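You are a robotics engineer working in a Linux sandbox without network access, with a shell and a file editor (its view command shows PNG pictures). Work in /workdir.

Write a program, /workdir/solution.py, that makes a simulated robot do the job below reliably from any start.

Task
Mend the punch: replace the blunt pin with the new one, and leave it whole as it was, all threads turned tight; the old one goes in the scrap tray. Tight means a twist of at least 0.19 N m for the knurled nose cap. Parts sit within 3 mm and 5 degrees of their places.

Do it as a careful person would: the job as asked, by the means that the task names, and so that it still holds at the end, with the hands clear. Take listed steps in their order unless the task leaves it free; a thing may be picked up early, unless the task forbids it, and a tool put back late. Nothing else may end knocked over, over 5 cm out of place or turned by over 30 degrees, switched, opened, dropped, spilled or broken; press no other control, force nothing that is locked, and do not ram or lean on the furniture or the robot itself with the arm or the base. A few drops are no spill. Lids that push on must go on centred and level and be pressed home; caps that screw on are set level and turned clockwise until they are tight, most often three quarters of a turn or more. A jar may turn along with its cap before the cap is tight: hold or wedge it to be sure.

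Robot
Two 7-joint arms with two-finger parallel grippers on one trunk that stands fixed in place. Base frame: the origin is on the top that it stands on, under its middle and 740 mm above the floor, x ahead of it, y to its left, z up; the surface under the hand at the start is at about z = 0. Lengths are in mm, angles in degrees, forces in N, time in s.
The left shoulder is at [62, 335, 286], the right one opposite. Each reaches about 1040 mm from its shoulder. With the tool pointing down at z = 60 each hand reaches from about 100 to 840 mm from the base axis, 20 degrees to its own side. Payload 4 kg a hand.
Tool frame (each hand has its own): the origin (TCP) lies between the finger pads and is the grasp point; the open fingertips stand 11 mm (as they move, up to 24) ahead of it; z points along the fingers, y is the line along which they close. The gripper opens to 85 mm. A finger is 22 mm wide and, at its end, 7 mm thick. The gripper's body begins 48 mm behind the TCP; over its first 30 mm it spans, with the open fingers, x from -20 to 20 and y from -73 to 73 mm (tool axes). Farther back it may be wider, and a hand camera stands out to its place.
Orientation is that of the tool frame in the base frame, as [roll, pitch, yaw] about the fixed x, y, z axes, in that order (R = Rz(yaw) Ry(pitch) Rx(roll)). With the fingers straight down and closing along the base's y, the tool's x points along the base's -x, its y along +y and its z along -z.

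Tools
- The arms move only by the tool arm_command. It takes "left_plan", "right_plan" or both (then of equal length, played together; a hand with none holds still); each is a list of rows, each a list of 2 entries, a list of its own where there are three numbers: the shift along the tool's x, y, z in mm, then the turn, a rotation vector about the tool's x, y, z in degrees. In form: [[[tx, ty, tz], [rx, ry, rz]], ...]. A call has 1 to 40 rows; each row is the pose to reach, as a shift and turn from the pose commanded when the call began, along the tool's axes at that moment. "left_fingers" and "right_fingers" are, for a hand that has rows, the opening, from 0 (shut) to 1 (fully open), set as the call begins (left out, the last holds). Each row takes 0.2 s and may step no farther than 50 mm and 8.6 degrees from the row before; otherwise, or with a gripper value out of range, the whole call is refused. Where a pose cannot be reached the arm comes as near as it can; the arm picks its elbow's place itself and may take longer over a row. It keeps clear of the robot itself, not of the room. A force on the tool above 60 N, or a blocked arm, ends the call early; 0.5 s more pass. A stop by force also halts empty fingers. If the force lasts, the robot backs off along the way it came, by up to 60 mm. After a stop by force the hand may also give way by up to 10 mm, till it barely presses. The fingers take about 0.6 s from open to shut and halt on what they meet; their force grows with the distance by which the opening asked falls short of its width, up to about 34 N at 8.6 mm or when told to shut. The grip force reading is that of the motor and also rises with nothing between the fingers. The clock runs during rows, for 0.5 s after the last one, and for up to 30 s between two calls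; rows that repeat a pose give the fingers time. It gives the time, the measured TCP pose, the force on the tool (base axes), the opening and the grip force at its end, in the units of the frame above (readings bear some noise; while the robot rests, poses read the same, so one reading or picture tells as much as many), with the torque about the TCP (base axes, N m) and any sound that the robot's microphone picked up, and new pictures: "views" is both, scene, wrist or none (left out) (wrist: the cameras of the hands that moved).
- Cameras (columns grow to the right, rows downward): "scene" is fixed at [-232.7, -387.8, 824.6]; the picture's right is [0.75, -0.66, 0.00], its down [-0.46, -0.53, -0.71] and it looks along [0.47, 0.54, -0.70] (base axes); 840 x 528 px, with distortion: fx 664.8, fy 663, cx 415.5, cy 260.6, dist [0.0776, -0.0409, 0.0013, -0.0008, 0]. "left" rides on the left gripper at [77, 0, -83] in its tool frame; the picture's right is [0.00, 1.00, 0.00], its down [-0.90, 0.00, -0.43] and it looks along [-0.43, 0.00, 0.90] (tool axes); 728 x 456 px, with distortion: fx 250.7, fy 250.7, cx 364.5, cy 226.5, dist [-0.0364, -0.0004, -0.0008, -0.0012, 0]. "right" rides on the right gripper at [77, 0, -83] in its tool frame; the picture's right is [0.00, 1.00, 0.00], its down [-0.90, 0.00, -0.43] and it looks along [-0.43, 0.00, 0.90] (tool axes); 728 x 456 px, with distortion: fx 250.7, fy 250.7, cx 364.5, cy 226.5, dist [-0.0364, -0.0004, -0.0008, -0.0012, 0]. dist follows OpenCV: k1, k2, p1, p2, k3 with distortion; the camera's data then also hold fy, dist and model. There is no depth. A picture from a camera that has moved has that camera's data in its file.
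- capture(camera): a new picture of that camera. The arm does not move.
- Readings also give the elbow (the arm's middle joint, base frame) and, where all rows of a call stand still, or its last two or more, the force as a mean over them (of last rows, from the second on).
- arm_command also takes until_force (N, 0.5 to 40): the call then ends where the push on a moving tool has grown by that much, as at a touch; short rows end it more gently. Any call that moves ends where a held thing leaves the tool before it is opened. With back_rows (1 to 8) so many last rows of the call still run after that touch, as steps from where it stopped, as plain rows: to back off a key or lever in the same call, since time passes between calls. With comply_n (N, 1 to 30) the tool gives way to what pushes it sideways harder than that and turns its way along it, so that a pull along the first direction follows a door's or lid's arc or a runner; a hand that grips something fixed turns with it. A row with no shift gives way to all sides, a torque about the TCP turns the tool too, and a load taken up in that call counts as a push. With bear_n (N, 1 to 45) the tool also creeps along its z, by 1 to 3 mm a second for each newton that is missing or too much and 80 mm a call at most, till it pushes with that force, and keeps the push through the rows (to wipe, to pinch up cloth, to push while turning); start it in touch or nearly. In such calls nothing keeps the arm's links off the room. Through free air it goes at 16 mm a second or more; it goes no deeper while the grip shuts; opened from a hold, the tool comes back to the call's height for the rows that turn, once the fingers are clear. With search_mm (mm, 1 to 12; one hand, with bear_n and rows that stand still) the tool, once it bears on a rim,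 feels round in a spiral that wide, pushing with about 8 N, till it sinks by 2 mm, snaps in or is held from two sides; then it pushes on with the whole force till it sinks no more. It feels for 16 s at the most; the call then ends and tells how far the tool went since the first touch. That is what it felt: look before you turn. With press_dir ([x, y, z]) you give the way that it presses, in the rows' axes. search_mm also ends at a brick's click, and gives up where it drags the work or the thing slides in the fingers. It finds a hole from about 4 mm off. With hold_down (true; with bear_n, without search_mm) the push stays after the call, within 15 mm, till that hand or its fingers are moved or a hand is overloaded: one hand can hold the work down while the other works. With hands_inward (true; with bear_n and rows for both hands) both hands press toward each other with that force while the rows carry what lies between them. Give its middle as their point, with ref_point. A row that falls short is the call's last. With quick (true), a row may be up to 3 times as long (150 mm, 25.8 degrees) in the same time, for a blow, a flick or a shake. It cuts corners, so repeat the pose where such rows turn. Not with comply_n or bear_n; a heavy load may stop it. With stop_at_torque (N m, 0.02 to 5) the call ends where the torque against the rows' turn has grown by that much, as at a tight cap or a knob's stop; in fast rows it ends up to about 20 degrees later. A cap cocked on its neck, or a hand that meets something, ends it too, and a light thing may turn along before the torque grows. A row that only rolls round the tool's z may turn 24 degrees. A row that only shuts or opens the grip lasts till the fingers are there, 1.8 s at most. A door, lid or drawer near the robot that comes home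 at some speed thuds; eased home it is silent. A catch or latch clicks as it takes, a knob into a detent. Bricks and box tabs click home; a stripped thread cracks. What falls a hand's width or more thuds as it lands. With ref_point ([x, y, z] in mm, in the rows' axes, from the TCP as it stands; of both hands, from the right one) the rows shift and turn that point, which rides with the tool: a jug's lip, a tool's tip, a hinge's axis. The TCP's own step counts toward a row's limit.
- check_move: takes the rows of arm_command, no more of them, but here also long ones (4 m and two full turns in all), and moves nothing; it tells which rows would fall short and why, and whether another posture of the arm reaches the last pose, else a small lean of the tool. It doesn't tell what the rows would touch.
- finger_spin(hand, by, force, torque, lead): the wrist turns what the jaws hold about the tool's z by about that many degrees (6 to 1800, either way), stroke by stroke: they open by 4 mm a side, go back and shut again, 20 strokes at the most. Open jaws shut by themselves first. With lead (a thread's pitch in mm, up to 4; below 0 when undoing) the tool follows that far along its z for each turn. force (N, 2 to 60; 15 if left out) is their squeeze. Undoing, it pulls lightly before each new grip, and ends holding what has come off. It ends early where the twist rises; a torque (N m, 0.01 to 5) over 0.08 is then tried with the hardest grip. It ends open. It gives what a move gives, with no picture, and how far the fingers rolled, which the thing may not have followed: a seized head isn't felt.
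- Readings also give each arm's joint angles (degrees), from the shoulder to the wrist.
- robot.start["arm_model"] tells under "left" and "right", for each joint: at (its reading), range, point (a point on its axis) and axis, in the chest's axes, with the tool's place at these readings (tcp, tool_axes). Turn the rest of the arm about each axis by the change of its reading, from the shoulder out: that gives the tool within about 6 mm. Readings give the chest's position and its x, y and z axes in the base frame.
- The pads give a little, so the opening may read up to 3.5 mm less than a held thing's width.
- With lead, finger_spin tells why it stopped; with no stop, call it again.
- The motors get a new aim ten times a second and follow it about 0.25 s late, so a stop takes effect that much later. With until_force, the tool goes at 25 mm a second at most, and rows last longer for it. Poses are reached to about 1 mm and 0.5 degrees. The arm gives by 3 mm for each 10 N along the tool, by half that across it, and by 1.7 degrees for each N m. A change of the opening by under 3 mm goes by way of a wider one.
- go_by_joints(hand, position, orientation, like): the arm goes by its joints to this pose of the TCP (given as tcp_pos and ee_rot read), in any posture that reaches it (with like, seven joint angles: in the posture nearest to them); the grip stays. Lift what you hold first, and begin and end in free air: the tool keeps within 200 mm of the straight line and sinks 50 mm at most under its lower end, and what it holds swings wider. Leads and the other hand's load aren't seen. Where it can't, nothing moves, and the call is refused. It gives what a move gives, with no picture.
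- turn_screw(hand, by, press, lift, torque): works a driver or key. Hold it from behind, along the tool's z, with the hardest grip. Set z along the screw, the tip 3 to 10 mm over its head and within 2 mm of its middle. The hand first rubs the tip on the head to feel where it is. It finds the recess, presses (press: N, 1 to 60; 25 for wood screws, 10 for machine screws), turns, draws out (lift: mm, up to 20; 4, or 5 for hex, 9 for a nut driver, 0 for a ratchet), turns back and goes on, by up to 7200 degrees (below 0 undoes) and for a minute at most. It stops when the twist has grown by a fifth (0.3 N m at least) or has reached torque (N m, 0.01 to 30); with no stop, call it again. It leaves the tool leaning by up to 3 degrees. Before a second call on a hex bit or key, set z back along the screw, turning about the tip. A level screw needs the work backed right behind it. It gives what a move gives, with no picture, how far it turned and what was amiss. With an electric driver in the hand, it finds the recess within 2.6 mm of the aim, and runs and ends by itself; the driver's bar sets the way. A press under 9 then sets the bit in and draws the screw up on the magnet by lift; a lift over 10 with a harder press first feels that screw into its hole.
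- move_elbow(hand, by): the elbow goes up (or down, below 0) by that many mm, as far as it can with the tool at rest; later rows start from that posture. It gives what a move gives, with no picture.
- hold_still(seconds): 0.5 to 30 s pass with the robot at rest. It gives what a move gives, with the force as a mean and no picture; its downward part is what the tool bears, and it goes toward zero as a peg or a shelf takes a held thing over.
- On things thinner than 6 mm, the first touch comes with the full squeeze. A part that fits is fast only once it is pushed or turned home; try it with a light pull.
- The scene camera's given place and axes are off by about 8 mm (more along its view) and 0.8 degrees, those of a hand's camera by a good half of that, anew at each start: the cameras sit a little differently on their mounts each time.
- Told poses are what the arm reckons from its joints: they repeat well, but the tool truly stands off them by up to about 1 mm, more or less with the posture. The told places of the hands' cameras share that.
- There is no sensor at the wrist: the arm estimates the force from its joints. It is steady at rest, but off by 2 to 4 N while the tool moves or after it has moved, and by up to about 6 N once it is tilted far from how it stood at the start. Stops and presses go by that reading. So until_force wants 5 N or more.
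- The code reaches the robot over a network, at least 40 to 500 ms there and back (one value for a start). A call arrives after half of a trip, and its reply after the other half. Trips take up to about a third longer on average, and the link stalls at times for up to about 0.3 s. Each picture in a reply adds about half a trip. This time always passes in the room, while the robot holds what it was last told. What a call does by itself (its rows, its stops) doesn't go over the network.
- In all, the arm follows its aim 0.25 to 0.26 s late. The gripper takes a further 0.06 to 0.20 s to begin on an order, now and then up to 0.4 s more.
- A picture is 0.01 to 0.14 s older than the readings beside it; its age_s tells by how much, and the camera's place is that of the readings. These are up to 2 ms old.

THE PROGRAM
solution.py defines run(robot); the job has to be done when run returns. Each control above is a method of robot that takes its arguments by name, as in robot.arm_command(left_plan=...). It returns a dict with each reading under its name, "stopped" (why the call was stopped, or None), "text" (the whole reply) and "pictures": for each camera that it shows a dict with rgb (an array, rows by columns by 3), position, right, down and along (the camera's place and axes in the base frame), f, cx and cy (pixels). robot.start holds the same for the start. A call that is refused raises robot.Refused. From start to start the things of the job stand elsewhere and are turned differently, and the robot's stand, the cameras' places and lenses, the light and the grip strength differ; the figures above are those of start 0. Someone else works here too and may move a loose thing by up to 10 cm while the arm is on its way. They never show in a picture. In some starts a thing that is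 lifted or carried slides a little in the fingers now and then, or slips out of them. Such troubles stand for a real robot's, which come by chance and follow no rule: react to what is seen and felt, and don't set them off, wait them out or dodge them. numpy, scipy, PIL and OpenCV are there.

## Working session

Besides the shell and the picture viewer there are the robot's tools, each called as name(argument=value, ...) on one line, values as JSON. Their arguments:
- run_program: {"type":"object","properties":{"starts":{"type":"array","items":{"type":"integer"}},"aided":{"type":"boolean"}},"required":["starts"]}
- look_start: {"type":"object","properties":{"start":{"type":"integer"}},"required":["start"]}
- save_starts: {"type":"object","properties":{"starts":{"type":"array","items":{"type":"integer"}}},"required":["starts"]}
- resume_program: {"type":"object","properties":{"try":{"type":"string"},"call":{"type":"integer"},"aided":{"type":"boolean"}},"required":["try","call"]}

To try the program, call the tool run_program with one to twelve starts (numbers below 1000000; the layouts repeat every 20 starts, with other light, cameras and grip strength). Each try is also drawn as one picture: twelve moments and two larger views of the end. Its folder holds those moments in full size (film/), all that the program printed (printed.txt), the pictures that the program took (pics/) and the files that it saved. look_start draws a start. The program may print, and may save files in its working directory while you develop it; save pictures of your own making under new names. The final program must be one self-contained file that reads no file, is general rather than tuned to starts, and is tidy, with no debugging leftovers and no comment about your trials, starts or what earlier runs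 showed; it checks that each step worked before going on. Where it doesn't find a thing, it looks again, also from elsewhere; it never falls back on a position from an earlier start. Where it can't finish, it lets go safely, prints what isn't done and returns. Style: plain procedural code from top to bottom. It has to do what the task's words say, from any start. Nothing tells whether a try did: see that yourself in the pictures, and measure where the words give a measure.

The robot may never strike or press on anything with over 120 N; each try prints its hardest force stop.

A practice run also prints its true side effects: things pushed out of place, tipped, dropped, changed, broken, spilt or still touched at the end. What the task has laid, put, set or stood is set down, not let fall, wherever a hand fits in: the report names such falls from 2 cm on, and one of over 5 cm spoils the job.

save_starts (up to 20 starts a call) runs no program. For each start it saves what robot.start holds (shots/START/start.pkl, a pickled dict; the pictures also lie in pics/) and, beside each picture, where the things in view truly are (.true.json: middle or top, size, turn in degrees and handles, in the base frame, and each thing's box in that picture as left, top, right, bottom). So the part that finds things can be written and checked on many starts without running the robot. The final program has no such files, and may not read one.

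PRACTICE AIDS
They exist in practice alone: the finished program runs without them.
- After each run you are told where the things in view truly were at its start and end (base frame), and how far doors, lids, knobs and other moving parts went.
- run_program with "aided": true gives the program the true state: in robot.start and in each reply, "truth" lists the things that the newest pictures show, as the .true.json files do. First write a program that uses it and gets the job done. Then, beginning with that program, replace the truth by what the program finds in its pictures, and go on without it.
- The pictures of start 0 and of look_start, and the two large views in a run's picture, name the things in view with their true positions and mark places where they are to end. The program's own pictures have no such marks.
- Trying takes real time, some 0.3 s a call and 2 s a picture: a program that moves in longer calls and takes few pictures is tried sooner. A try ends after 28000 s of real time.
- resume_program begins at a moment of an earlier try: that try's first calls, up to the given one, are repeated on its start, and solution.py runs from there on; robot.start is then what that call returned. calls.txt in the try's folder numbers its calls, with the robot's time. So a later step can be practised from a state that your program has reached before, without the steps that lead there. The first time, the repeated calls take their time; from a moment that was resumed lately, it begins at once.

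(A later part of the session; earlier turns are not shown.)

```bash
cd /workdir && cat src/20_parts.py src/30_room.py
```

```text
# ---------------------------------------------------------------- loose parts, as solids of revolution

@functools.lru_cache
def template(name):
    """A part's edges from its middle along its axis, to the side and toward the eye: points, directions, and weights by the eye's angle.

    A pin's sides count against it where they run on past its ends, as those of a rim or a board do.
    """
    part = PARTS[name]
    stations, radii = np.array(part["profile"], float).T
    rows = []
    for station, sign in itertools.product(np.arange(2.0, stations[-1] - 1.0, 4.0), (-1.0, 1.0)):
        radius = np.interp(station, stations, radii)
        rows.append((station, sign * radius, 0.0, 0.2, sign * (np.interp(station + 0.2, stations, radii) - radius), 0.0, 1.0))
    for (station, radius), angle in itertools.product(part["rims"], np.arange(16) * math.pi / 8):
        rows.append((station, radius * math.cos(angle), radius * math.sin(angle), 0.0, -math.sin(angle), math.cos(angle), 1.0))
    if "pin" in name:
        rows += [(station, side, 0.0, 1.0, 0.0, 0.0, -1.0) for station in (-14.0, -10.0, -6.0, 86.0, 90.0, 94.0) for side in (-6.0, 6.0)]
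    points, tangents, weights = np.split(np.array(rows), [3, 6], axis=1)
    angles = np.radians(np.arange(0.0, 181.0, 5.0))[:, None, None]
    probes = points[:, None] + np.array([1.5, 3.0, 6.0, 10.0, 15.0, 22.0, 32.0, 45.0])[:, None] * np.stack([np.cos(angles), 0.0 * angles, np.sin(angles)], -1)
    inside = np.hypot(probes[..., 1], probes[..., 2]) < np.interp(probes[..., 0], stations, radii, 0.0, 0.0) - 0.5
    return np.float32(points - [stations[-1] / 2.0, 0.0, 0.0]), np.float32(unit(tangents)), np.float32(weights[:, 0] * ~inside.any(2))


def outline(name, view, middles, axes):
    """For each of some poses of a part, the pixels of its edges, their directions there and their weights."""
    points, tangents, weights = template(name)
    toward = unit(view["position"] - middles)
    side = unit(np.cross(toward + 1e-4, axes))
    frames = np.float32(np.stack([axes, side, np.cross(axes, side)], 1))
    places = np.float32(middles)[:, None] + points @ frames
    pixels = project(view, places)
    angles = np.degrees(np.arccos(np.clip((toward * axes).sum(1), -1.0, 1.0)))
    return pixels, project(view, places + tangents @ frames) - pixels, weights[np.round(angles / 5.0).astype(int)]


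def match(name, views, middles, axes):
    """How well a part's edges, its colour and the ground round it agree with the views, for each of some poses."""
    middles, axes = np.broadcast_arrays(np.atleast_2d(middles), np.atleast_2d(axes))
    total, seen = 0.0, 0.0
    for view in views:
        pixels, runs, weights = outline(name, view, middles, axes)
        weights = weights / np.maximum(weights, 0.0).sum(1, keepdims=True)
        edges, free, (x, y) = sample(view["edges"], pixels), sample(view["free"], pixels), np.moveaxis(runs, -1, 0)
        agreement = (edges[..., 0] * (y * y - x * x) - edges[..., 1] * 2.0 * x * y) / (x * x + y * y + 1e-6)
        colour, outward = view[PARTS[name]["colour"]], pixels - project(view, middles)[:, None]
        if "pin" in name:
            outward = np.stack([y, -x], -1) * np.sign(outward[..., :1] * y[..., None] - outward[..., 1:] * x[..., None])
            contrast = sample(colour, pixels - 4.0 * outward) + sample(view["ground"], pixels + 7.0 * outward) - free
        else:
            contrast = sample(colour, pixels - 0.15 * outward) - sample(colour, pixels + 0.6 * outward) - 0.4 * free
        total += (weights * np.where(weights < 0.0, np.maximum(agreement, 0.0), agreement + 0.5 * contrast)).sum(1)
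        seen += (np.maximum(weights, 0.0) * free).sum(1)
    return total / np.maximum(seen, 0.6 * len(views))


def settled(name, middles, axes):
    """The nearest poses in which a part stands or lies on the ground."""
    part = PARTS[name]
    standing, droop = np.abs(axes[..., 2:]) > 0.7, math.radians(part["droop"])
    axes = np.where(standing, np.sign(axes[..., 2:]) * UP, unit(axes * [1.0, 1.0, 0.0]) * math.cos(droop) - UP * math.sin(droop))
    heights = floor_height(middles)[..., None] + np.where(standing, part["length"] / 2.0, part["lying"])
    return np.concatenate([middles[..., :2], heights], -1), axes


def evolve(name, views, middles, axes, spreads):
    """The best score and pose that are bred from some poses by smaller and smaller chance changes; a pose at rest and the right way up is preferred."""
    length, chance = PARTS[name]["length"], np.random.default_rng(0)
    for spread in spreads:
        afloat = middles[:, 2] - settled(name, middles, axes)[0][:, 2]
        scores = match(name, views, middles, axes) - 0.05 * (afloat != 0.0) + 0.1 * np.minimum(afloat, 0.0) - 0.1 * (axes[:, 2] < -0.7)
        parents = np.resize(np.argsort(-scores)[:12], 241)
        noise = chance.normal(0.0, spread, (7, 241, 1)) * (np.arange(241) > 0)[:, None]
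        middles = middles[parents] + np.hstack(noise[:3]) + noise[3] * axes[parents] * length / 25.0
        axes = unit(axes[parents] + np.hstack(noise[4:]) * 2.0 / length)
        axes[1::7] *= -1.0
        middles[1::2], axes[1::2] = settled(name, middles[1::2], axes[1::2])
    return scores.max(), middles[0], axes[0]


def best_near(name, views, point):
    """A rough fit round a point: the best standing poses and the best lying ones, as two starts for a closer search."""
    length, chance = PARTS[name]["length"], np.random.default_rng(0)
    standing = grid(point, 10.0, 1.25, 0.0).reshape(-1, 3)
    angles, along, across = chance.uniform([0.0, -length / 2.5, -7.0], [2.0 * math.pi, length / 2.5, 7.0], (int(25 * length), 3)).T
    level = np.column_stack([np.cos(angles), np.sin(angles), 0.0 * angles])
    lying = point + along[:, None] * level + across[:, None] * np.cross(level, UP)
    return [evolve(name, views, *settled(name, middles, axes), (2.0, 1.0, 0.0)) for middles, axes in ((standing, UP + 0.0 * standing), (lying, level))]


def likely_points(name, views, near, half):
    """Free places where a patch of a part's colour shows."""
    plane = grid(near, half, 3.0, 0.0)
    evidence = np.maximum(*[share(views, PARTS[name]["colour"], plane + UP * height) for height in (10.0, 25.0)])
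    evidence = ndimage.gaussian_filter(evidence, 2.0) - 0.8 * ndimage.gaussian_filter(evidence, 12.0)
    cells = np.argwhere((evidence == ndimage.maximum_filter(evidence, 9)) & (evidence > 0.1))
    points = plane[tuple(cells.T)][np.argsort(-evidence[tuple(cells.T)])]
    free = (room_clearance(points + 90.0 * UP) > 4.0) & (solid_clearance(points + 50.0 * UP, name) > 0.0) & (points[:, 0] > -50.0)
    return points[free][:50]


def has_room(name, middle, axis):
    """Whether a pose keeps a part out of all other things."""
    points = along_part(name, middle, axis, 7)[1:-1]
    return min(solid_clearance(points, name).min(), room_clearance(points).min()) > 2.0


def sightings(name, views, near, half):
    """The poses within a square in which a part may show, as (score, middle, axis) and the best first."""
    rough = []
    for point in likely_points(name, views, near, half):
        facing = facing_views(views, at(point, floor_height(point) + 15.0))
        rough += [(fit, facing) for fit in best_near(name, facing, point) if has_room(name, *fit[1:])] if len(facing) > 1 else []
    rough.sort(key=lambda entry: -entry[0][0])
    fits = [evolve(name, facing, fit[1][None], fit[2][None], (4.0, 3.0, 2.0, 2.0, 1.0, 1.0, 0.5, 0.5, 0.25, 0.0)) for fit, facing in rough[:6]]
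    return sorted((fit for fit in fits if has_room(name, *fit[1:])), key=lambda fit: -fit[0])


def facing_views(views, point):
    """The three nearest views that have a point in their picture with nothing known before it."""
    views = [view for view in views if sample(view["free"], project(view, point)) > 0.5 and in_sight(point, view["position"])]
    return sorted(views, key=lambda view: apart(view["position"], point))[:3]


def confirm_part(name, view, half):
    """Make a loose part's pose exact from a close view; False if it isn't about where it was."""
    middle, axis = state["poses"][name]
    for reach, pitch, swing in ((half, half / 8.0, 4.0), (1.5, 0.3, 1.0)):
        spins = Rotation.from_euler("z", swing * np.arange(-3, 4)[:, None] * (abs(axis[2]) < 0.9), degrees=True)
        middles = grid(middle, reach, pitch, middle[2]).reshape(-1, 3)
        score, middle, axis = max(((scores.max(), middles[scores.argmax()], turned) for turned in np.unique(spins.apply(axis), axis=0)
                                   for scores in [match(name, [view], middles, turned)]), key=lambda fit: fit[0])
    note('confirm', name, score, middle, axis, 'shift', middle - state["poses"][name][0], truth_of(name))  # dev
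    if score > 0.45:
        state["poses"][name] = middle, axis
    return score > 0.45


# ---------------------------------------------------------------- clearance

def within(points, place, half_length, half_width):
    """Whether points lie over a rectangle that is given by its middle and turn."""
    offsets = points - place[0]
    return (np.abs(offsets @ heading(place[1])) < half_length) & (np.abs(offsets @ heading(place[1] + 90.0)) < half_width)


def floor_height(points):
    """The height of the punch's block or plate, the tray's floor or the table under points."""
    return 24.0 * within(points, state["punch"], 32.0, 28.0) + 12.0 * within(points, state["punch"], 60.0, 45.0) + 4.0 * within(points, state["tray"], 63.0, 48.0)


def map_room(views, least):
    """Keep a field of distances to all that stands about, has no model of its own and is of some least height."""
    heights, cells = height_map(views), grid(MAP_CENTRE, MAP_HALF, MAP_PITCH, 0.0)
    modelled = (cells[..., 0] < 125.0) | within(cells, state["punch"], 95.0, 80.0) | within(cells, state["tray"], 115.0, 85.0)
    for name, pose in state["poses"].items():
        for point in along_part(name, *pose, 9):
            modelled |= np.linalg.norm((cells - point)[..., :2], axis=2) < 16.0
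    heights[modelled] = 0.0
    blobs, count = ndimage.label(heights > 0)
    slight = (np.bincount(blobs.ravel()) * MAP_PITCH ** 2 < 400.0) | (ndimage.maximum(heights, blobs, np.arange(count + 1)) < least)
    heights[slight[blobs]] = 0.0
    beside = {level: cv2.distanceTransform((heights < level).astype(np.uint8), cv2.DIST_L2, 5) * MAP_PITCH for level in MAP_LEVELS[1:]}
    state["room"] = np.dstack([np.min([np.maximum(distance, height - level) for level, distance in beside.items()], 0)
                               for height in np.arange(0.0, 440.0, MAP_PITCH).tolist()]).astype(np.float16)
    state["bare"] = share(views, "table", cells)


def map_cells(points):
    """The map's indices for an array of points."""
    corner = at(MAP_CENTRE, MAP_HALF) - MAP_HALF
    return tuple(np.clip(np.round((points - corner) / MAP_PITCH).astype(int), 0, np.array(state["room"].shape) - 1).T)


def room_clearance(points):
    return state["room"][map_cells(points)].astype(float)


def wall_clearance(points):
    """How far the outermost of some points is inside the table's edges, at each of which a wall may stand."""
    edges = state["edges"]
    return min(edges["ahead"] - points[:, 0].max(), edges["left"] - points[:, 1].max(), edges["right"] + points[:, 1].min())


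def solid_clearance(points, skip=None):
    """For each point, about how far it is from the robot's stand, the punch, the tray and the parts."""
    punch, (tray, turn) = state["punch"], state["tray"]
    boxes = [(*punch, 60.0, 45.0, 0.0, 12.0), (*punch, 34.0, 30.0, 0.0, 36.0), (np.array([-20.0, 0.0, 0.0]), 0.0, 90.0, 27.0, 83.0, 108.0)]
    for sign in (-1.0, 1.0):
        boxes.append((tray + sign * 63.0 * heading(turn), turn, 2.5, 50.0, 0.0, 28.0))
        boxes.append((tray + sign * 48.0 * heading(turn + 90.0), turn, 65.0, 2.5, 0.0, 28.0))
    rods = [(punch[0], UP, 15.0, 76.0), (np.zeros(3), UP, 49.0, 83.0), (105.0 * UP, np.array([-0.26, 0.0, 0.966]), 25.0, 700.0)]
    rods += [(at(SHOULDER[hand], 0.0), UP, 58.0, 340.0) for hand in HANDS]
    rods += [(along_part(name, *pose)[0], pose[1], PARTS[name]["radius"], PARTS[name]["length"]) for name, pose in state["poses"].items() if name != skip]
    distances = []
    for middle, angle, length, width, low, high in boxes:
        offset = points - middle
        distances.append(np.max([np.abs(offset @ heading(angle)) - length, np.abs(offset @ heading(angle + 90.0)) - width, low - offset[:, 2], offset[:, 2] - high], 0))
    for foot, axis, radius, length in rods:
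        along = (points - foot) @ axis
        distances.append(np.max([np.linalg.norm(points - foot - along[:, None] * axis, axis=1) - radius, -along, along - length], 0))
    return np.min(distances, 0)


@functools.lru_cache
def hand_points(gap):
    """Points all over the fingers, palm, camera and wrist, in the tool frame."""
    half, tip = gap / 2.0, fingertip(gap)
    blocks = [((-11, 11), (half, half + 8), (tip - 10, tip), 8), ((-11, 11), (half, half + 14), (tip - 42, tip - 10), 11),
              ((-19, 19), (half, half + 33), (-48, tip - 42), 13), ((-20, 20), (0, 60 + 0.36 * half), (-98, -48), 14),
              ((-56, -30), (0, 18), (-125, -80), 18), ((38, 102), (0, 15), (-126, -80), 16), ((38, 84), (0, 47), (-175, -136), 16),
              ((-38, 38), (0, 38), (-240, -98), 20), ((-50, 50), (0, 50), (-360, -240), 26)]
    points = []
    for *spans, pitch in blocks:
        block = np.stack(np.meshgrid(*[np.linspace(low, high, math.ceil((high - low) / pitch) + 1) for low, high in spans]), -1)
        block[1:-1, 1:-1, 1:-1] = np.nan
        points.append(block[~np.isnan(block[..., 0])])
    points = np.concatenate(points)
    return np.concatenate([points, points * [1.0, -1.0, 1.0]])


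def held_points():
    """Points all over the held part, in the tool frame."""
    name, middle, axis = state["held"]
    across = np.array([0.0, 1.0, 0.0]), np.cross(axis, [0.0, 1.0, 0.0])
    profile = np.array(PARTS[name]["profile"], float).T
    stations = np.r_[profile[0], np.linspace(0.0, profile[0, -1], 6)]
    return np.array([middle + (station - profile[0, -1] / 2.0) * axis + np.interp(station, *profile) * (math.cos(angle) * across[0] + math.sin(angle) * across[1])
                     for station in stations for angle in np.arange(8) * math.pi / 4])


def slack():
    """How much lower than it was gripped the held part may hang after sliding in the fingers."""
    return 0.3 * PARTS[state["held"][0]]["length"]


def hang(axes, gap):
    """The height of the lowest point of the hand and what it holds, over the TCP."""
    local = np.concatenate([hand_points(round(gap)), held_points()]) if state["held"] else hand_points(round(gap))
    return (local @ axes[2]).min()


def in_sight(point, eye, skip=None):
    """Whether nothing known stands between a place and a point."""
    line = np.linspace(point, eye, 30)[2:]
    return solid_clearance(line, skip).min() > 0.0 and room_clearance(line[line[:, 2] > 60.0]).min(initial=1.0) > 0.0


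def clearance(hand, poses, gap, skip=None, load=False):
    """The least room round a hand and its forearm, and with load round what it holds, over some poses of the tool."""
    local = hand_points(round(gap))
    points = np.concatenate([position + local @ axes.T for position, axes in poses])
    lowest = points[np.tile(local[:, 2] < -30.0, len(poses)), 2].min()
    if load and state["held"]:
        carried = np.concatenate([position + held_points() @ axes.T for position, axes in poses])
        points = np.concatenate([points, carried, carried - slack() * UP])
    wrists = [position - WRIST_LENGTH * axes[:, 2] for position, axes in poses]
    forearm = np.concatenate([np.linspace(wrist, elbow_places(hand, wrist)[0], 6) for wrist in wrists])
    round_forearm = min(room_clearance(forearm).min(), wall_clearance(forearm)) - 60.0
    return min(room_clearance(points).min(), solid_clearance(points, skip).min(), wall_clearance(points), lowest, round_forearm)


def elbow_places(hand, wrist):
    """Where the elbow may be for a place of the wrist: its highest place first, then those a little lower round its circle."""
    reach = np.linalg.norm(wrist - SHOULDER[hand])
    line = (wrist - SHOULDER[hand]) / reach
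    along = min(UPPER_ARM, (UPPER_ARM ** 2 - FOREARM ** 2 + reach ** 2) / (2.0 * reach))
    upward = unit(UP - line[2] * line)
    circle = SHOULDER[hand] + along * line + math.sqrt(UPPER_ARM ** 2 - along ** 2) * CIRCLE @ [upward, np.cross(line, upward)]
    return circle[circle[:, 2] > circle[0, 2] - ELBOW_SAG]


def strain(hand, position, axes):
    """How near a pose is to the ends of the arm's reach, of its wrist's bend and roll and of its elbow's room; infinite beyond them."""
    wrist = position - WRIST_LENGTH * axes[:, 2]
    reach, outward = np.linalg.norm(wrist - SHOULDER[hand]), bearing(wrist - SHOULDER[hand])
    if not 250.0 < reach < 715.0:
        return math.inf
    elbows = elbow_places(hand, wrist)
    forearm, elbow_room = wrist - elbows[0], max(state["edges"][hand] - 35.0, 500.0) - (SIDE[hand] * elbows[:, 1]).max()
    bend = math.degrees(math.atan2(forearm @ heading(outward), -forearm[2]) - math.atan2(axes[:, 2] @ heading(outward), -axes[2, 2]))
    if not 4.0 < bend < 118.0 or elbow_room < 0.0:
        return math.inf
    roll = abs(wrap(yaw_and_lean(axes)[0] - bearing(position - SHOULDER[hand])))
    return sum(max(0.0, excess) for excess in (0.6 * (285.0 - reach), 0.3 * (reach - 600.0), 25.0 - bend, 0.5 * (roll - 120.0), 50.0 - elbow_room))
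```

```bash
cd /workdir && cat src/40_move.py src/50_look.py
```

```text
# ---------------------------------------------------------------- moving

def measured(hand):
    reply = state["reply"]
    return np.array(reply[hand + "_tcp_pos"], float), Rotation.from_euler("xyz", reply[hand + "_ee_rot"], degrees=True).as_matrix()


def finger_gap():
    return state["reply"][state["hand"] + "_finger_gap"]


def aim():
    """The position, yaw and lean that the working hand was last sent to."""
    position, axes = state["aim"][state["hand"]]
    return (position, *yaw_and_lean(axes))


def path(begin, end, step, turn):
    """Tool poses in even steps from one position, yaw and lean to another, turning the short way."""
    shift, spin, tip = end[0] - begin[0], wrap(end[1] - begin[1]), end[2] - begin[2]
    count = max(1, math.ceil(max(np.linalg.norm(shift) / step, math.hypot(spin, tip) / turn)))
    return [(begin[0] + part * shift, tool_axes(begin[1] + part * spin, begin[2] + part * tip)) for part in np.arange(1, count + 1) / count]


def as_rows(poses):
    start, axes = state["aim"][state["hand"]]
    return [[(axes.T @ (position - start)).tolist(), Rotation.from_matrix(axes.T @ turned).as_rotvec(degrees=True).tolist()] for position, turned in poses]


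def play(poses, **options):
    """Send the working hand through poses; False if it was stopped or fell short."""
    hand = state["hand"]
    dev_drop(poses, options)  # dev
    state["reply"] = state["robot"].arm_command(**{hand + "_plan": as_rows(poses)}, **options)
    note_move(hand, poses, options)  # dev
    arrived = not state["reply"]["stopped"] and "bear_n" not in options and np.linalg.norm(measured(hand)[0] - poses[-1][0]) < 6.0
    state["aim"][hand] = poses[-1] if arrived else measured(hand)
    if state["held"]:
        if not arrived:
            state["reply"] = state["robot"].hold_still(seconds=0.7)
        if finger_gap() < state["width"] - 6.0:
            raise Dropped()
    return arrived


def move(position=None, yaw=None, lean=None, step=35.0, turn=7.5, **options):
    """Move the working hand in a straight line; what is left out stays as it is."""
    goal = [old if new is None else new for old, new in zip(aim(), (position, yaw, lean))]
    poses = path(aim(), goal, step, turn)
    return all(play(poses[first:first + 40], **options) for first in range(0, len(poses), 40))


def glide(position=None, yaw=None, lean=None):
    """Move through free air, and learn from the reading what the arm's aim really is."""
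    if not move(position, yaw, lean) and ("blocked" in str(state["reply"]["stopped"]) or not move(position, yaw, lean, until_force=15)):
        raise Stuck("the arm didn't get where it was sent")
    position, axes = state["aim"][state["hand"]]
    state["aim"][state["hand"]] = (position + measured(state["hand"])[0]) / 2.0, axes


def feel_to(position, force=7.0):
    """Move slowly to a position; False if the hand touched something on the way."""
    return move(position, step=4.0, until_force=force)


def set_fingers(gap):
    play([state["aim"][state["hand"]]] * 3, **{state["hand"] + "_fingers": gap / 85.0})


def roll(angle, pace=22.0, height=None, gap=None, **options):
    """Set the fingers, then turn the hand about its own axis, anticlockwise seen from above, and end at a height; False if it was stopped."""
    position, axes = state["aim"][state["hand"]]
    count = math.ceil(abs(angle) / pace)
    poses = [(position, axes @ Rotation.from_euler("z", -angle * row / count, degrees=True).as_matrix()) for row in range(1, count + 1)]
    if height is not None:
        poses.append((at(position, height), poses[-1][1]))
    if gap is not None:
        poses, options[state["hand"] + "_fingers"] = [(position, axes)] * 3 + poses, gap / 85.0
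    return play(poses, **options)


def raise_elbow():
    """Bring the elbow back up if the arm has swung it down toward the table."""
    hand = state["hand"]
    position, axes = measured(hand)
    height = state["reply"][hand + "_elbow"][2]
    sag = elbow_places(hand, position - WRIST_LENGTH * axes[:, 2])[0, 2] - height
    if sag > ELBOW_SAG and height < 600.0:
        state["reply"] = state["robot"].move_elbow(hand=hand, by=sag - 5.0)
        note('  elbow', sag, state["reply"][hand + "_elbow"], state["reply"][hand + "_joint angles"])  # dev


def in_reach(waypoints):
    """Whether the arm says that it can follow the working hand through some waypoints."""
    poses = [pose for begin, end in zip([aim()] + waypoints, waypoints) for pose in path(begin, end, 90.0, 25.0)]
    verdict = state["robot"].check_move(**{state["hand"] + "_plan": as_rows(poses[:39] + poses[-1:])})["text"]
    note('route', waypoints[-1], verdict[22:110]) if 'short' in verdict else None  # dev
    return "short" not in verdict


def route(position, yaw, lean):
    """Waypoints up, across and down to a pose, at the lowest height that is clear and in reach; or None.

    The hand turns with no more than a slight lean, which keeps the wrist from flipping over.
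    """
    hand, (start, yaw0, lean0) = state["hand"], aim()
    out0, out1 = bearing(start - SHOULDER[hand]), bearing(position - SHOULDER[hand])
    spin = wrap(yaw - out1) - wrap(yaw0 - out0) + wrap(out1 - out0)
    slight0, slight1 = (lean0, lean) if abs(spin) < 20.0 else np.clip([lean0, lean], -25.0, 25.0)
    lowest = min(hang(tool_axes(yaw, each), finger_gap()) for each in (lean0, slight0, slight1, lean))
    for height in SAFE_HEIGHT - lowest + np.array([0.0, 30.0, 60.0, 100.0, 140.0, 190.0, 240.0, 300.0]):
        top, over = at(start, max(height, start[2])), at(position, max(height, position[2]))
        across = [(top + part * (over - top), yaw0 + part * spin, slight0 + part * (slight1 - slight0)) for part in np.linspace(0.0, 1.0, int(abs(spin) // 100.0) + 2)]
        waypoints = [(top, yaw0, lean0)] + across + [(over, yaw, lean)]
        poses = [pose for begin, end in zip(waypoints, waypoints[1:]) for pose in path(begin, end, 20.0, 12.0)]
        if all(strain(hand, *pose) < math.inf for pose in poses) and clearance(hand, poses, finger_gap(), load=True) > 14.0:
            waypoints.append((position, yaw, lean))
            return waypoints if in_reach(waypoints) else None
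    return None


def travel(waypoints):
    for position, yaw, lean in waypoints:
        start, yaw0, lean0 = aim()
        if np.linalg.norm(position - start) > 2.0 or abs(wrap(yaw - yaw0)) + abs(lean - lean0) > 1.0:
            glide(position, yaw, lean)
            raise_elbow()


def ranked(options, gap, skip=None, load=False):
    """The best few of (cost, hand, position, yaw, lean, way in), with strain and lack of room added to the cost."""
    costed = [(cost + strain(hand, position, tool_axes(yaw, lean)), hand, position, yaw, lean, way) for cost, hand, position, yaw, lean, way in options]
    best = []
    for cost, hand, position, yaw, lean, way in sorted(costed, key=lambda option: option[0]):
        if cost == math.inf or len(best) == 10 and cost > best[-1][0]:
            break
        room = clearance(hand, [(position + part * way, tool_axes(yaw, lean)) for part in (0.0, 0.3, 0.6, 1.0)], gap, skip, load)
        if room > 1.5:
            best = sorted(best + [(cost + 120.0 / min(room, 20.0), hand, position, yaw, lean, way)], key=lambda option: option[0])[:10]
    return best


def approach(best):
    """Travel to the way in of the first ranked option that can be reached; its position, yaw and lean, or None."""
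    for hand in dict.fromkeys(option[1] for option in best):
        use_hand(hand)
        for afresh in (False, True):
            if afresh or abs(state["reply"][hand + "_joint angles"][4]) > 110.0:
                go_home()
            for cost, _, position, yaw, lean, way in (option for option in best if option[1] == hand):
                waypoints = route(position + way, yaw, lean)
                if waypoints:
                    note('approach', hand, cost, position, yaw, lean)  # dev
                    travel(waypoints)
                    return position, yaw, lean
    return None


def turning_cost(hand, yaw):
    """The price of changing hands or of turning the working one to a yaw, and of not using the main hand."""
    return (0.03 * abs(wrap(yaw - aim()[1])) if hand == state["hand"] else 25.0) + (0.0 if hand == state["main"] else 35.0)


def take_posture(place, lean, joints):
    """Go by the joints to a place (x, y to the hand's own side, z), in the posture nearest to some joint angles."""
    hand = state["hand"]
    state["reply"] = state["robot"].go_by_joints(hand=hand, position=[place[0], SIDE[hand] * place[1], place[2]], orientation=[180.0, -lean, 0.0], like=joints)
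    state["aim"][hand] = measured(hand)
    note('  posture', hand, state["aim"][hand][0], np.round(state["reply"][hand + "_joint angles"]).astype(int), state["reply"][hand + "_elbow"], state["reply"]["stopped"])  # dev


def go_home():
    """Raise the working hand, at an easy distance from its shoulder, and take it to its own side in the arm's usual posture."""
    hand, (position, yaw, lean) = state["hand"], aim()
    if position[2] < 345.0:
        move(at(position, max(position[2], 220.0)))
        reach = np.clip(apart(position, SHOULDER[hand]), 200.0, 470.0)
        move(at(SHOULDER[hand], 350.0) + reach * heading(bearing(position - SHOULDER[hand])), yaw, 0.0)
    take_posture((480.0, 260.0, 350.0), 0.0, [10.0, 20.0, 0.0, 85.0, 0.0, 75.0, -10.0])


def stow():
    """Lift the working hand from its home to where it is out of the other arm's way, with the elbow tucked in."""
    take_posture((520.0, 300.0, 640.0), 60.0, [4.0, -14.0, 0.0, 86.0, 0.0, 49.0, -4.0])


def use_hand(hand):
    """Make a hand the working one, with the other stowed and its own camera calibrated."""
    if hand != state["hand"]:
        go_home()
        stow()
        state["hand"] = hand
        go_home()
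    if hand not in state["mount"]:
        calibrate()
    state["punch"] = state["punch by"].get(hand, state["punch"])


# ---------------------------------------------------------------- looking

def take_picture():
    hand = state["hand"]
    reply = state["robot"].capture(camera=hand)
    note_picture(hand, reply)  # dev
    return dict(new_view(hand, reply["pictures"][hand], finger_gap()), idx=len(DEV["meta"]) - 1)  # dev
    return new_view(hand, reply["pictures"][hand], finger_gap())


def look():
    return read_view(take_picture())


def pictures_round(point, offsets):
    """Pictures of a point from up to three sides, with the TCP at some offsets toward the camera's side."""
    hand, pictures = state["hand"], []
    outward = bearing(point - SHOULDER[hand])
    for side in (100.0, 0.0, -100.0):
        for offset in offsets:
            options = [(0.3 * height + 0.4 * abs(swing), hand, at(point, height) + offset * heading(outward + side + swing), outward + side + swing, 0.0, 0.0 * UP)
                       for height in (178.0, 215.0, 270.0, 340.0) for swing in (0.0, -20.0, 20.0)]
            if approach(ranked(options, finger_gap())):
                pictures.append(take_picture())
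    return pictures


def views_round(point, offset=20.0):
    """Views of a point from several sides; from the other hand if the working one is empty and doesn't get them."""
    views = [read_view(picture) for picture in pictures_round(point, (offset,))]
    other = next(hand for hand in HANDS if hand != state["hand"])
    if len(views) < 2 and not state["held"] and apart(point, SHOULDER[other]) < 680.0:
        use_hand(other)
        views = [read_view(picture) for picture in pictures_round(point, (offset,))]
    return views


def calibrate():
    """Find how the working hand's camera sits on its mount, and where this arm meets the punch's axis."""
    hand, pictures = state["hand"], []
    state["mount"][hand] = np.zeros(6)
    for offsets in ((-55.0, 5.0), (-80.0, -25.0)):
        pictures += pictures_round(state["punch"][0], offsets)
        fit = fit_mount(pictures, state["punch"][0])
        note('calibrate', hand, len(pictures), fit, truth_of('cap'))  # dev
        if fit:
            state["mount"][hand], state["punch by"][hand] = fit[0], fit[1:]
            state["pictures"] += pictures
            return
    raise Stuck("the screws of the punch's plate don't show")


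def sweep(places):
    """Pictures from high over the working hand's side of the table, at (x, y to that side, lean)."""
    pictures = []
    for x, y, lean in places:
        glide(np.array([x, SIDE[state["hand"]] * y, 350.0]), 0.0, lean)
        pictures.append(take_picture())
    return pictures


def survey():
    """Look over the table with both hands, and find the punch, the tray and the table's edges."""
    for hand in HANDS:
        state["hand"] = hand
        set_fingers(85.0)
        glide(at(aim()[0], max(aim()[0][2], 350.0)))
    for hand in HANDS if measured("left")[0][1] + measured("right")[0][1] > 0 else HANDS[::-1]:
        state["hand"] = hand
        go_home()
    for places in (((480, 260, 0), (480, 20, 25), (420, 20, 0), (240, 20, 0), (370, 260, -10)), ((560, 260, 25), (560, 60, 0), (330, 60, 15), (330, 290, -15))):
        for hand in HANDS:
            state["hand"] = hand
            pictures = sweep(places)
            state["hue"].setdefault(hand, table_hue(pictures))
            state["pictures"] += pictures
            glide(np.array([450.0, SIDE[hand] * 300.0, 350.0]), 0.0, 0.0)
        views = [read_view(picture) for picture in state["pictures"]]
        punch, state["tray"] = find_punch(views), find_tray(views, MAP_CENTRE, MAP_HALF)
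        if punch is not None and state["tray"]:
            state["punch"], state["edges"] = (punch, state["tray"][1]), find_edges(views)
            note('edges', *state["edges"].values())  # dev
            return views
    raise Stuck("the punch or the scrap tray isn't in sight")


def seated(name, rise=0.0):
    """The pose of a part that is set on the punch."""
    return at(state["punch"][0], PARTS[name]["seat"] + rise), UP


def on_punch(name):
    return name in state["poses"] and apart(state["poses"][name][0], state["punch"][0]) < 28.0 and state["poses"][name][0][2] > 80.0


def stack_top():
    """The height of the punch with what is on it."""
    return max([76.0] + [state["poses"][name][0][2] + PARTS[name]["length"] / 2.0 for name in state["poses"] if on_punch(name)])


def in_tray(name):
    """Whether both ends of a part are inside the scrap tray and low down."""
    ends = along_part(name, *state["poses"][name])
    return within(ends, state["tray"], 66.0, 51.0).all() and ends[:, 2].max() < 27.0


def find_seated(name, views):
    """Note a part as seated on the punch if it shows there, and no better higher up; False if not."""
    shifts = np.array(list(itertools.product((-1.2, 0.0, 1.2), (-1.2, 0.0, 1.2), np.arange(-3.0, 30.0, 0.5))))
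    scores = match(name, views, seated(name)[0] + shifts, UP) - 0.1 * (shifts[:, 2] > 5.0)
    shown = scores.max() > (0.33 if "pin" in name else 0.5) and shifts[scores.argmax(), 2] <= 5.0
    note('on punch', name, scores.max(), shifts[scores.argmax(), 2], truth_of(name))  # dev
    if shown:
        state["poses"][name] = seated(name)
    return shown


def find_askew(name, views):
    """Note the pose of a part that is caught high or askew on the punch; False if it doesn't show there."""
    chance = np.random.default_rng(0)
    axes = unit(UP + chance.normal(0.0, [0.25, 0.25, 0.0], (3000, 3)))
    middles = at(state["punch"][0], stack_top()) + chance.uniform(-0.5, 0.6, (3000, 1)) * PARTS[name]["length"] * axes
    score, middle, axis = evolve(name, views, middles, axes, (3.0, 2.0, 2.0, 1.0, 1.0, 0.5, 0.5, 0.25, 0.0))
    shown = score > (0.45 if "pin" in name else 0.6) and middle[2] > 80.0
    note('askew', name, score, middle, axis, truth_of(name))  # dev
    if shown:
        state["poses"][name] = middle, axis
    return shown


def loose_parts():
    return [name for name in state["poses"] if not on_punch(name) and not in_tray(name)]


def missing(name, view):
    """Whether a picture shows that a loose part has gone from its place."""
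    middle, axis = state["poses"][name]
    shown = sample(view["free"], outline(name, view, middle[None], axis[None])[0]).mean() > 0.9
    if not shown or apart(middle, view["position"]) > 260.0 or not in_sight(middle, view["position"], name):
        return False
    score = match(name, [view], grid(middle, 5.0, 0.8, middle[2]).reshape(-1, 3), axis).max()
    note('  still', name, score, truth_of(name))  # dev
    return score < 0.35


def all_in_place(view):
    """Check the loose parts against a picture and search for those that have gone; False if any had."""
    gone = [(name, state["poses"].pop(name)[0]) for name in loose_parts() if missing(name, view)]
    for name, near in gone:
        search(name, near)
    return not gone


def search(name, near):
    """Find a part that isn't where it was: round a point first, then farther and farther off."""
    state["poses"].pop(name, None)
    if not state["held"]:
        set_fingers(85.0)
    punch, tried = state["punch"][0], []
    spots = [punch] + [punch + reach * heading(angle) for reach in (230.0, 460.0) for angle in (90.0, -90.0, 0.0, 45.0, -45.0, 135.0, -135.0)]
    for spot in [at(near, 0.0)] + [spot for spot in spots if spot[0] > -30.0 and apart(spot, near) > 60.0]:
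        views = views_round(spot)
        if dev_search(name, views, spot): return  # dev
        seat_free = not any(on_punch(other) and PARTS[other]["seat"] == PARTS[name]["seat"] for other in PARTS)
        if len(views) > 1 and apart(spot, punch) < 90.0 and (seat_free and find_seated(name, views) or find_askew(name, views)):
            return
        for fit in sightings(name, views, spot, 300.0)[:2] if views else []:
            note('sighting', name, fit, truth_of(name))  # dev
            if fit[0] < 0.5 or any(apart(fit[1], other[1]) < 20.0 for other in tried):
                continue
            if apart(fit[1], spot) > 70.0:
                closer = views_round(fit[1])
                fit = (sightings(name, closer, fit[1], 60.0) + [(0.0, *fit[1:])])[0] if len(closer) > 1 else fit
                note('  closer', name, fit, truth_of(name))  # dev
            tried.append(fit)
            if fit[0] > 0.72:
                state["poses"][name] = fit[1:]
                return
    best = max(tried, key=lambda fit: fit[0], default=[0.0])
    if best[0] < 0.55:
        raise Stuck("the %s isn't in sight" % name)
    state["poses"][name] = best[1:]


def check_tray():
    """Look at the tray from where the hand is; False if it has been moved."""
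    middle, turn = state["tray"]
    seen = find_tray([look()], middle, 45.0)
    return bool(seen) and apart(seen[0], middle) < 16.0 and abs(wrap(2.0 * (seen[1] - turn))) < 30.0


def locate_tray():
    """Find the tray anew from above."""
    for spot in (state["tray"][0], (state["tray"][0] + state["punch"][0]) / 2.0):
        seen = find_tray(views_round(spot, -40.0), state["tray"][0], 210.0)
        if seen:
            state["tray"] = seen
            return
    raise Stuck("the scrap tray isn't in sight")
```

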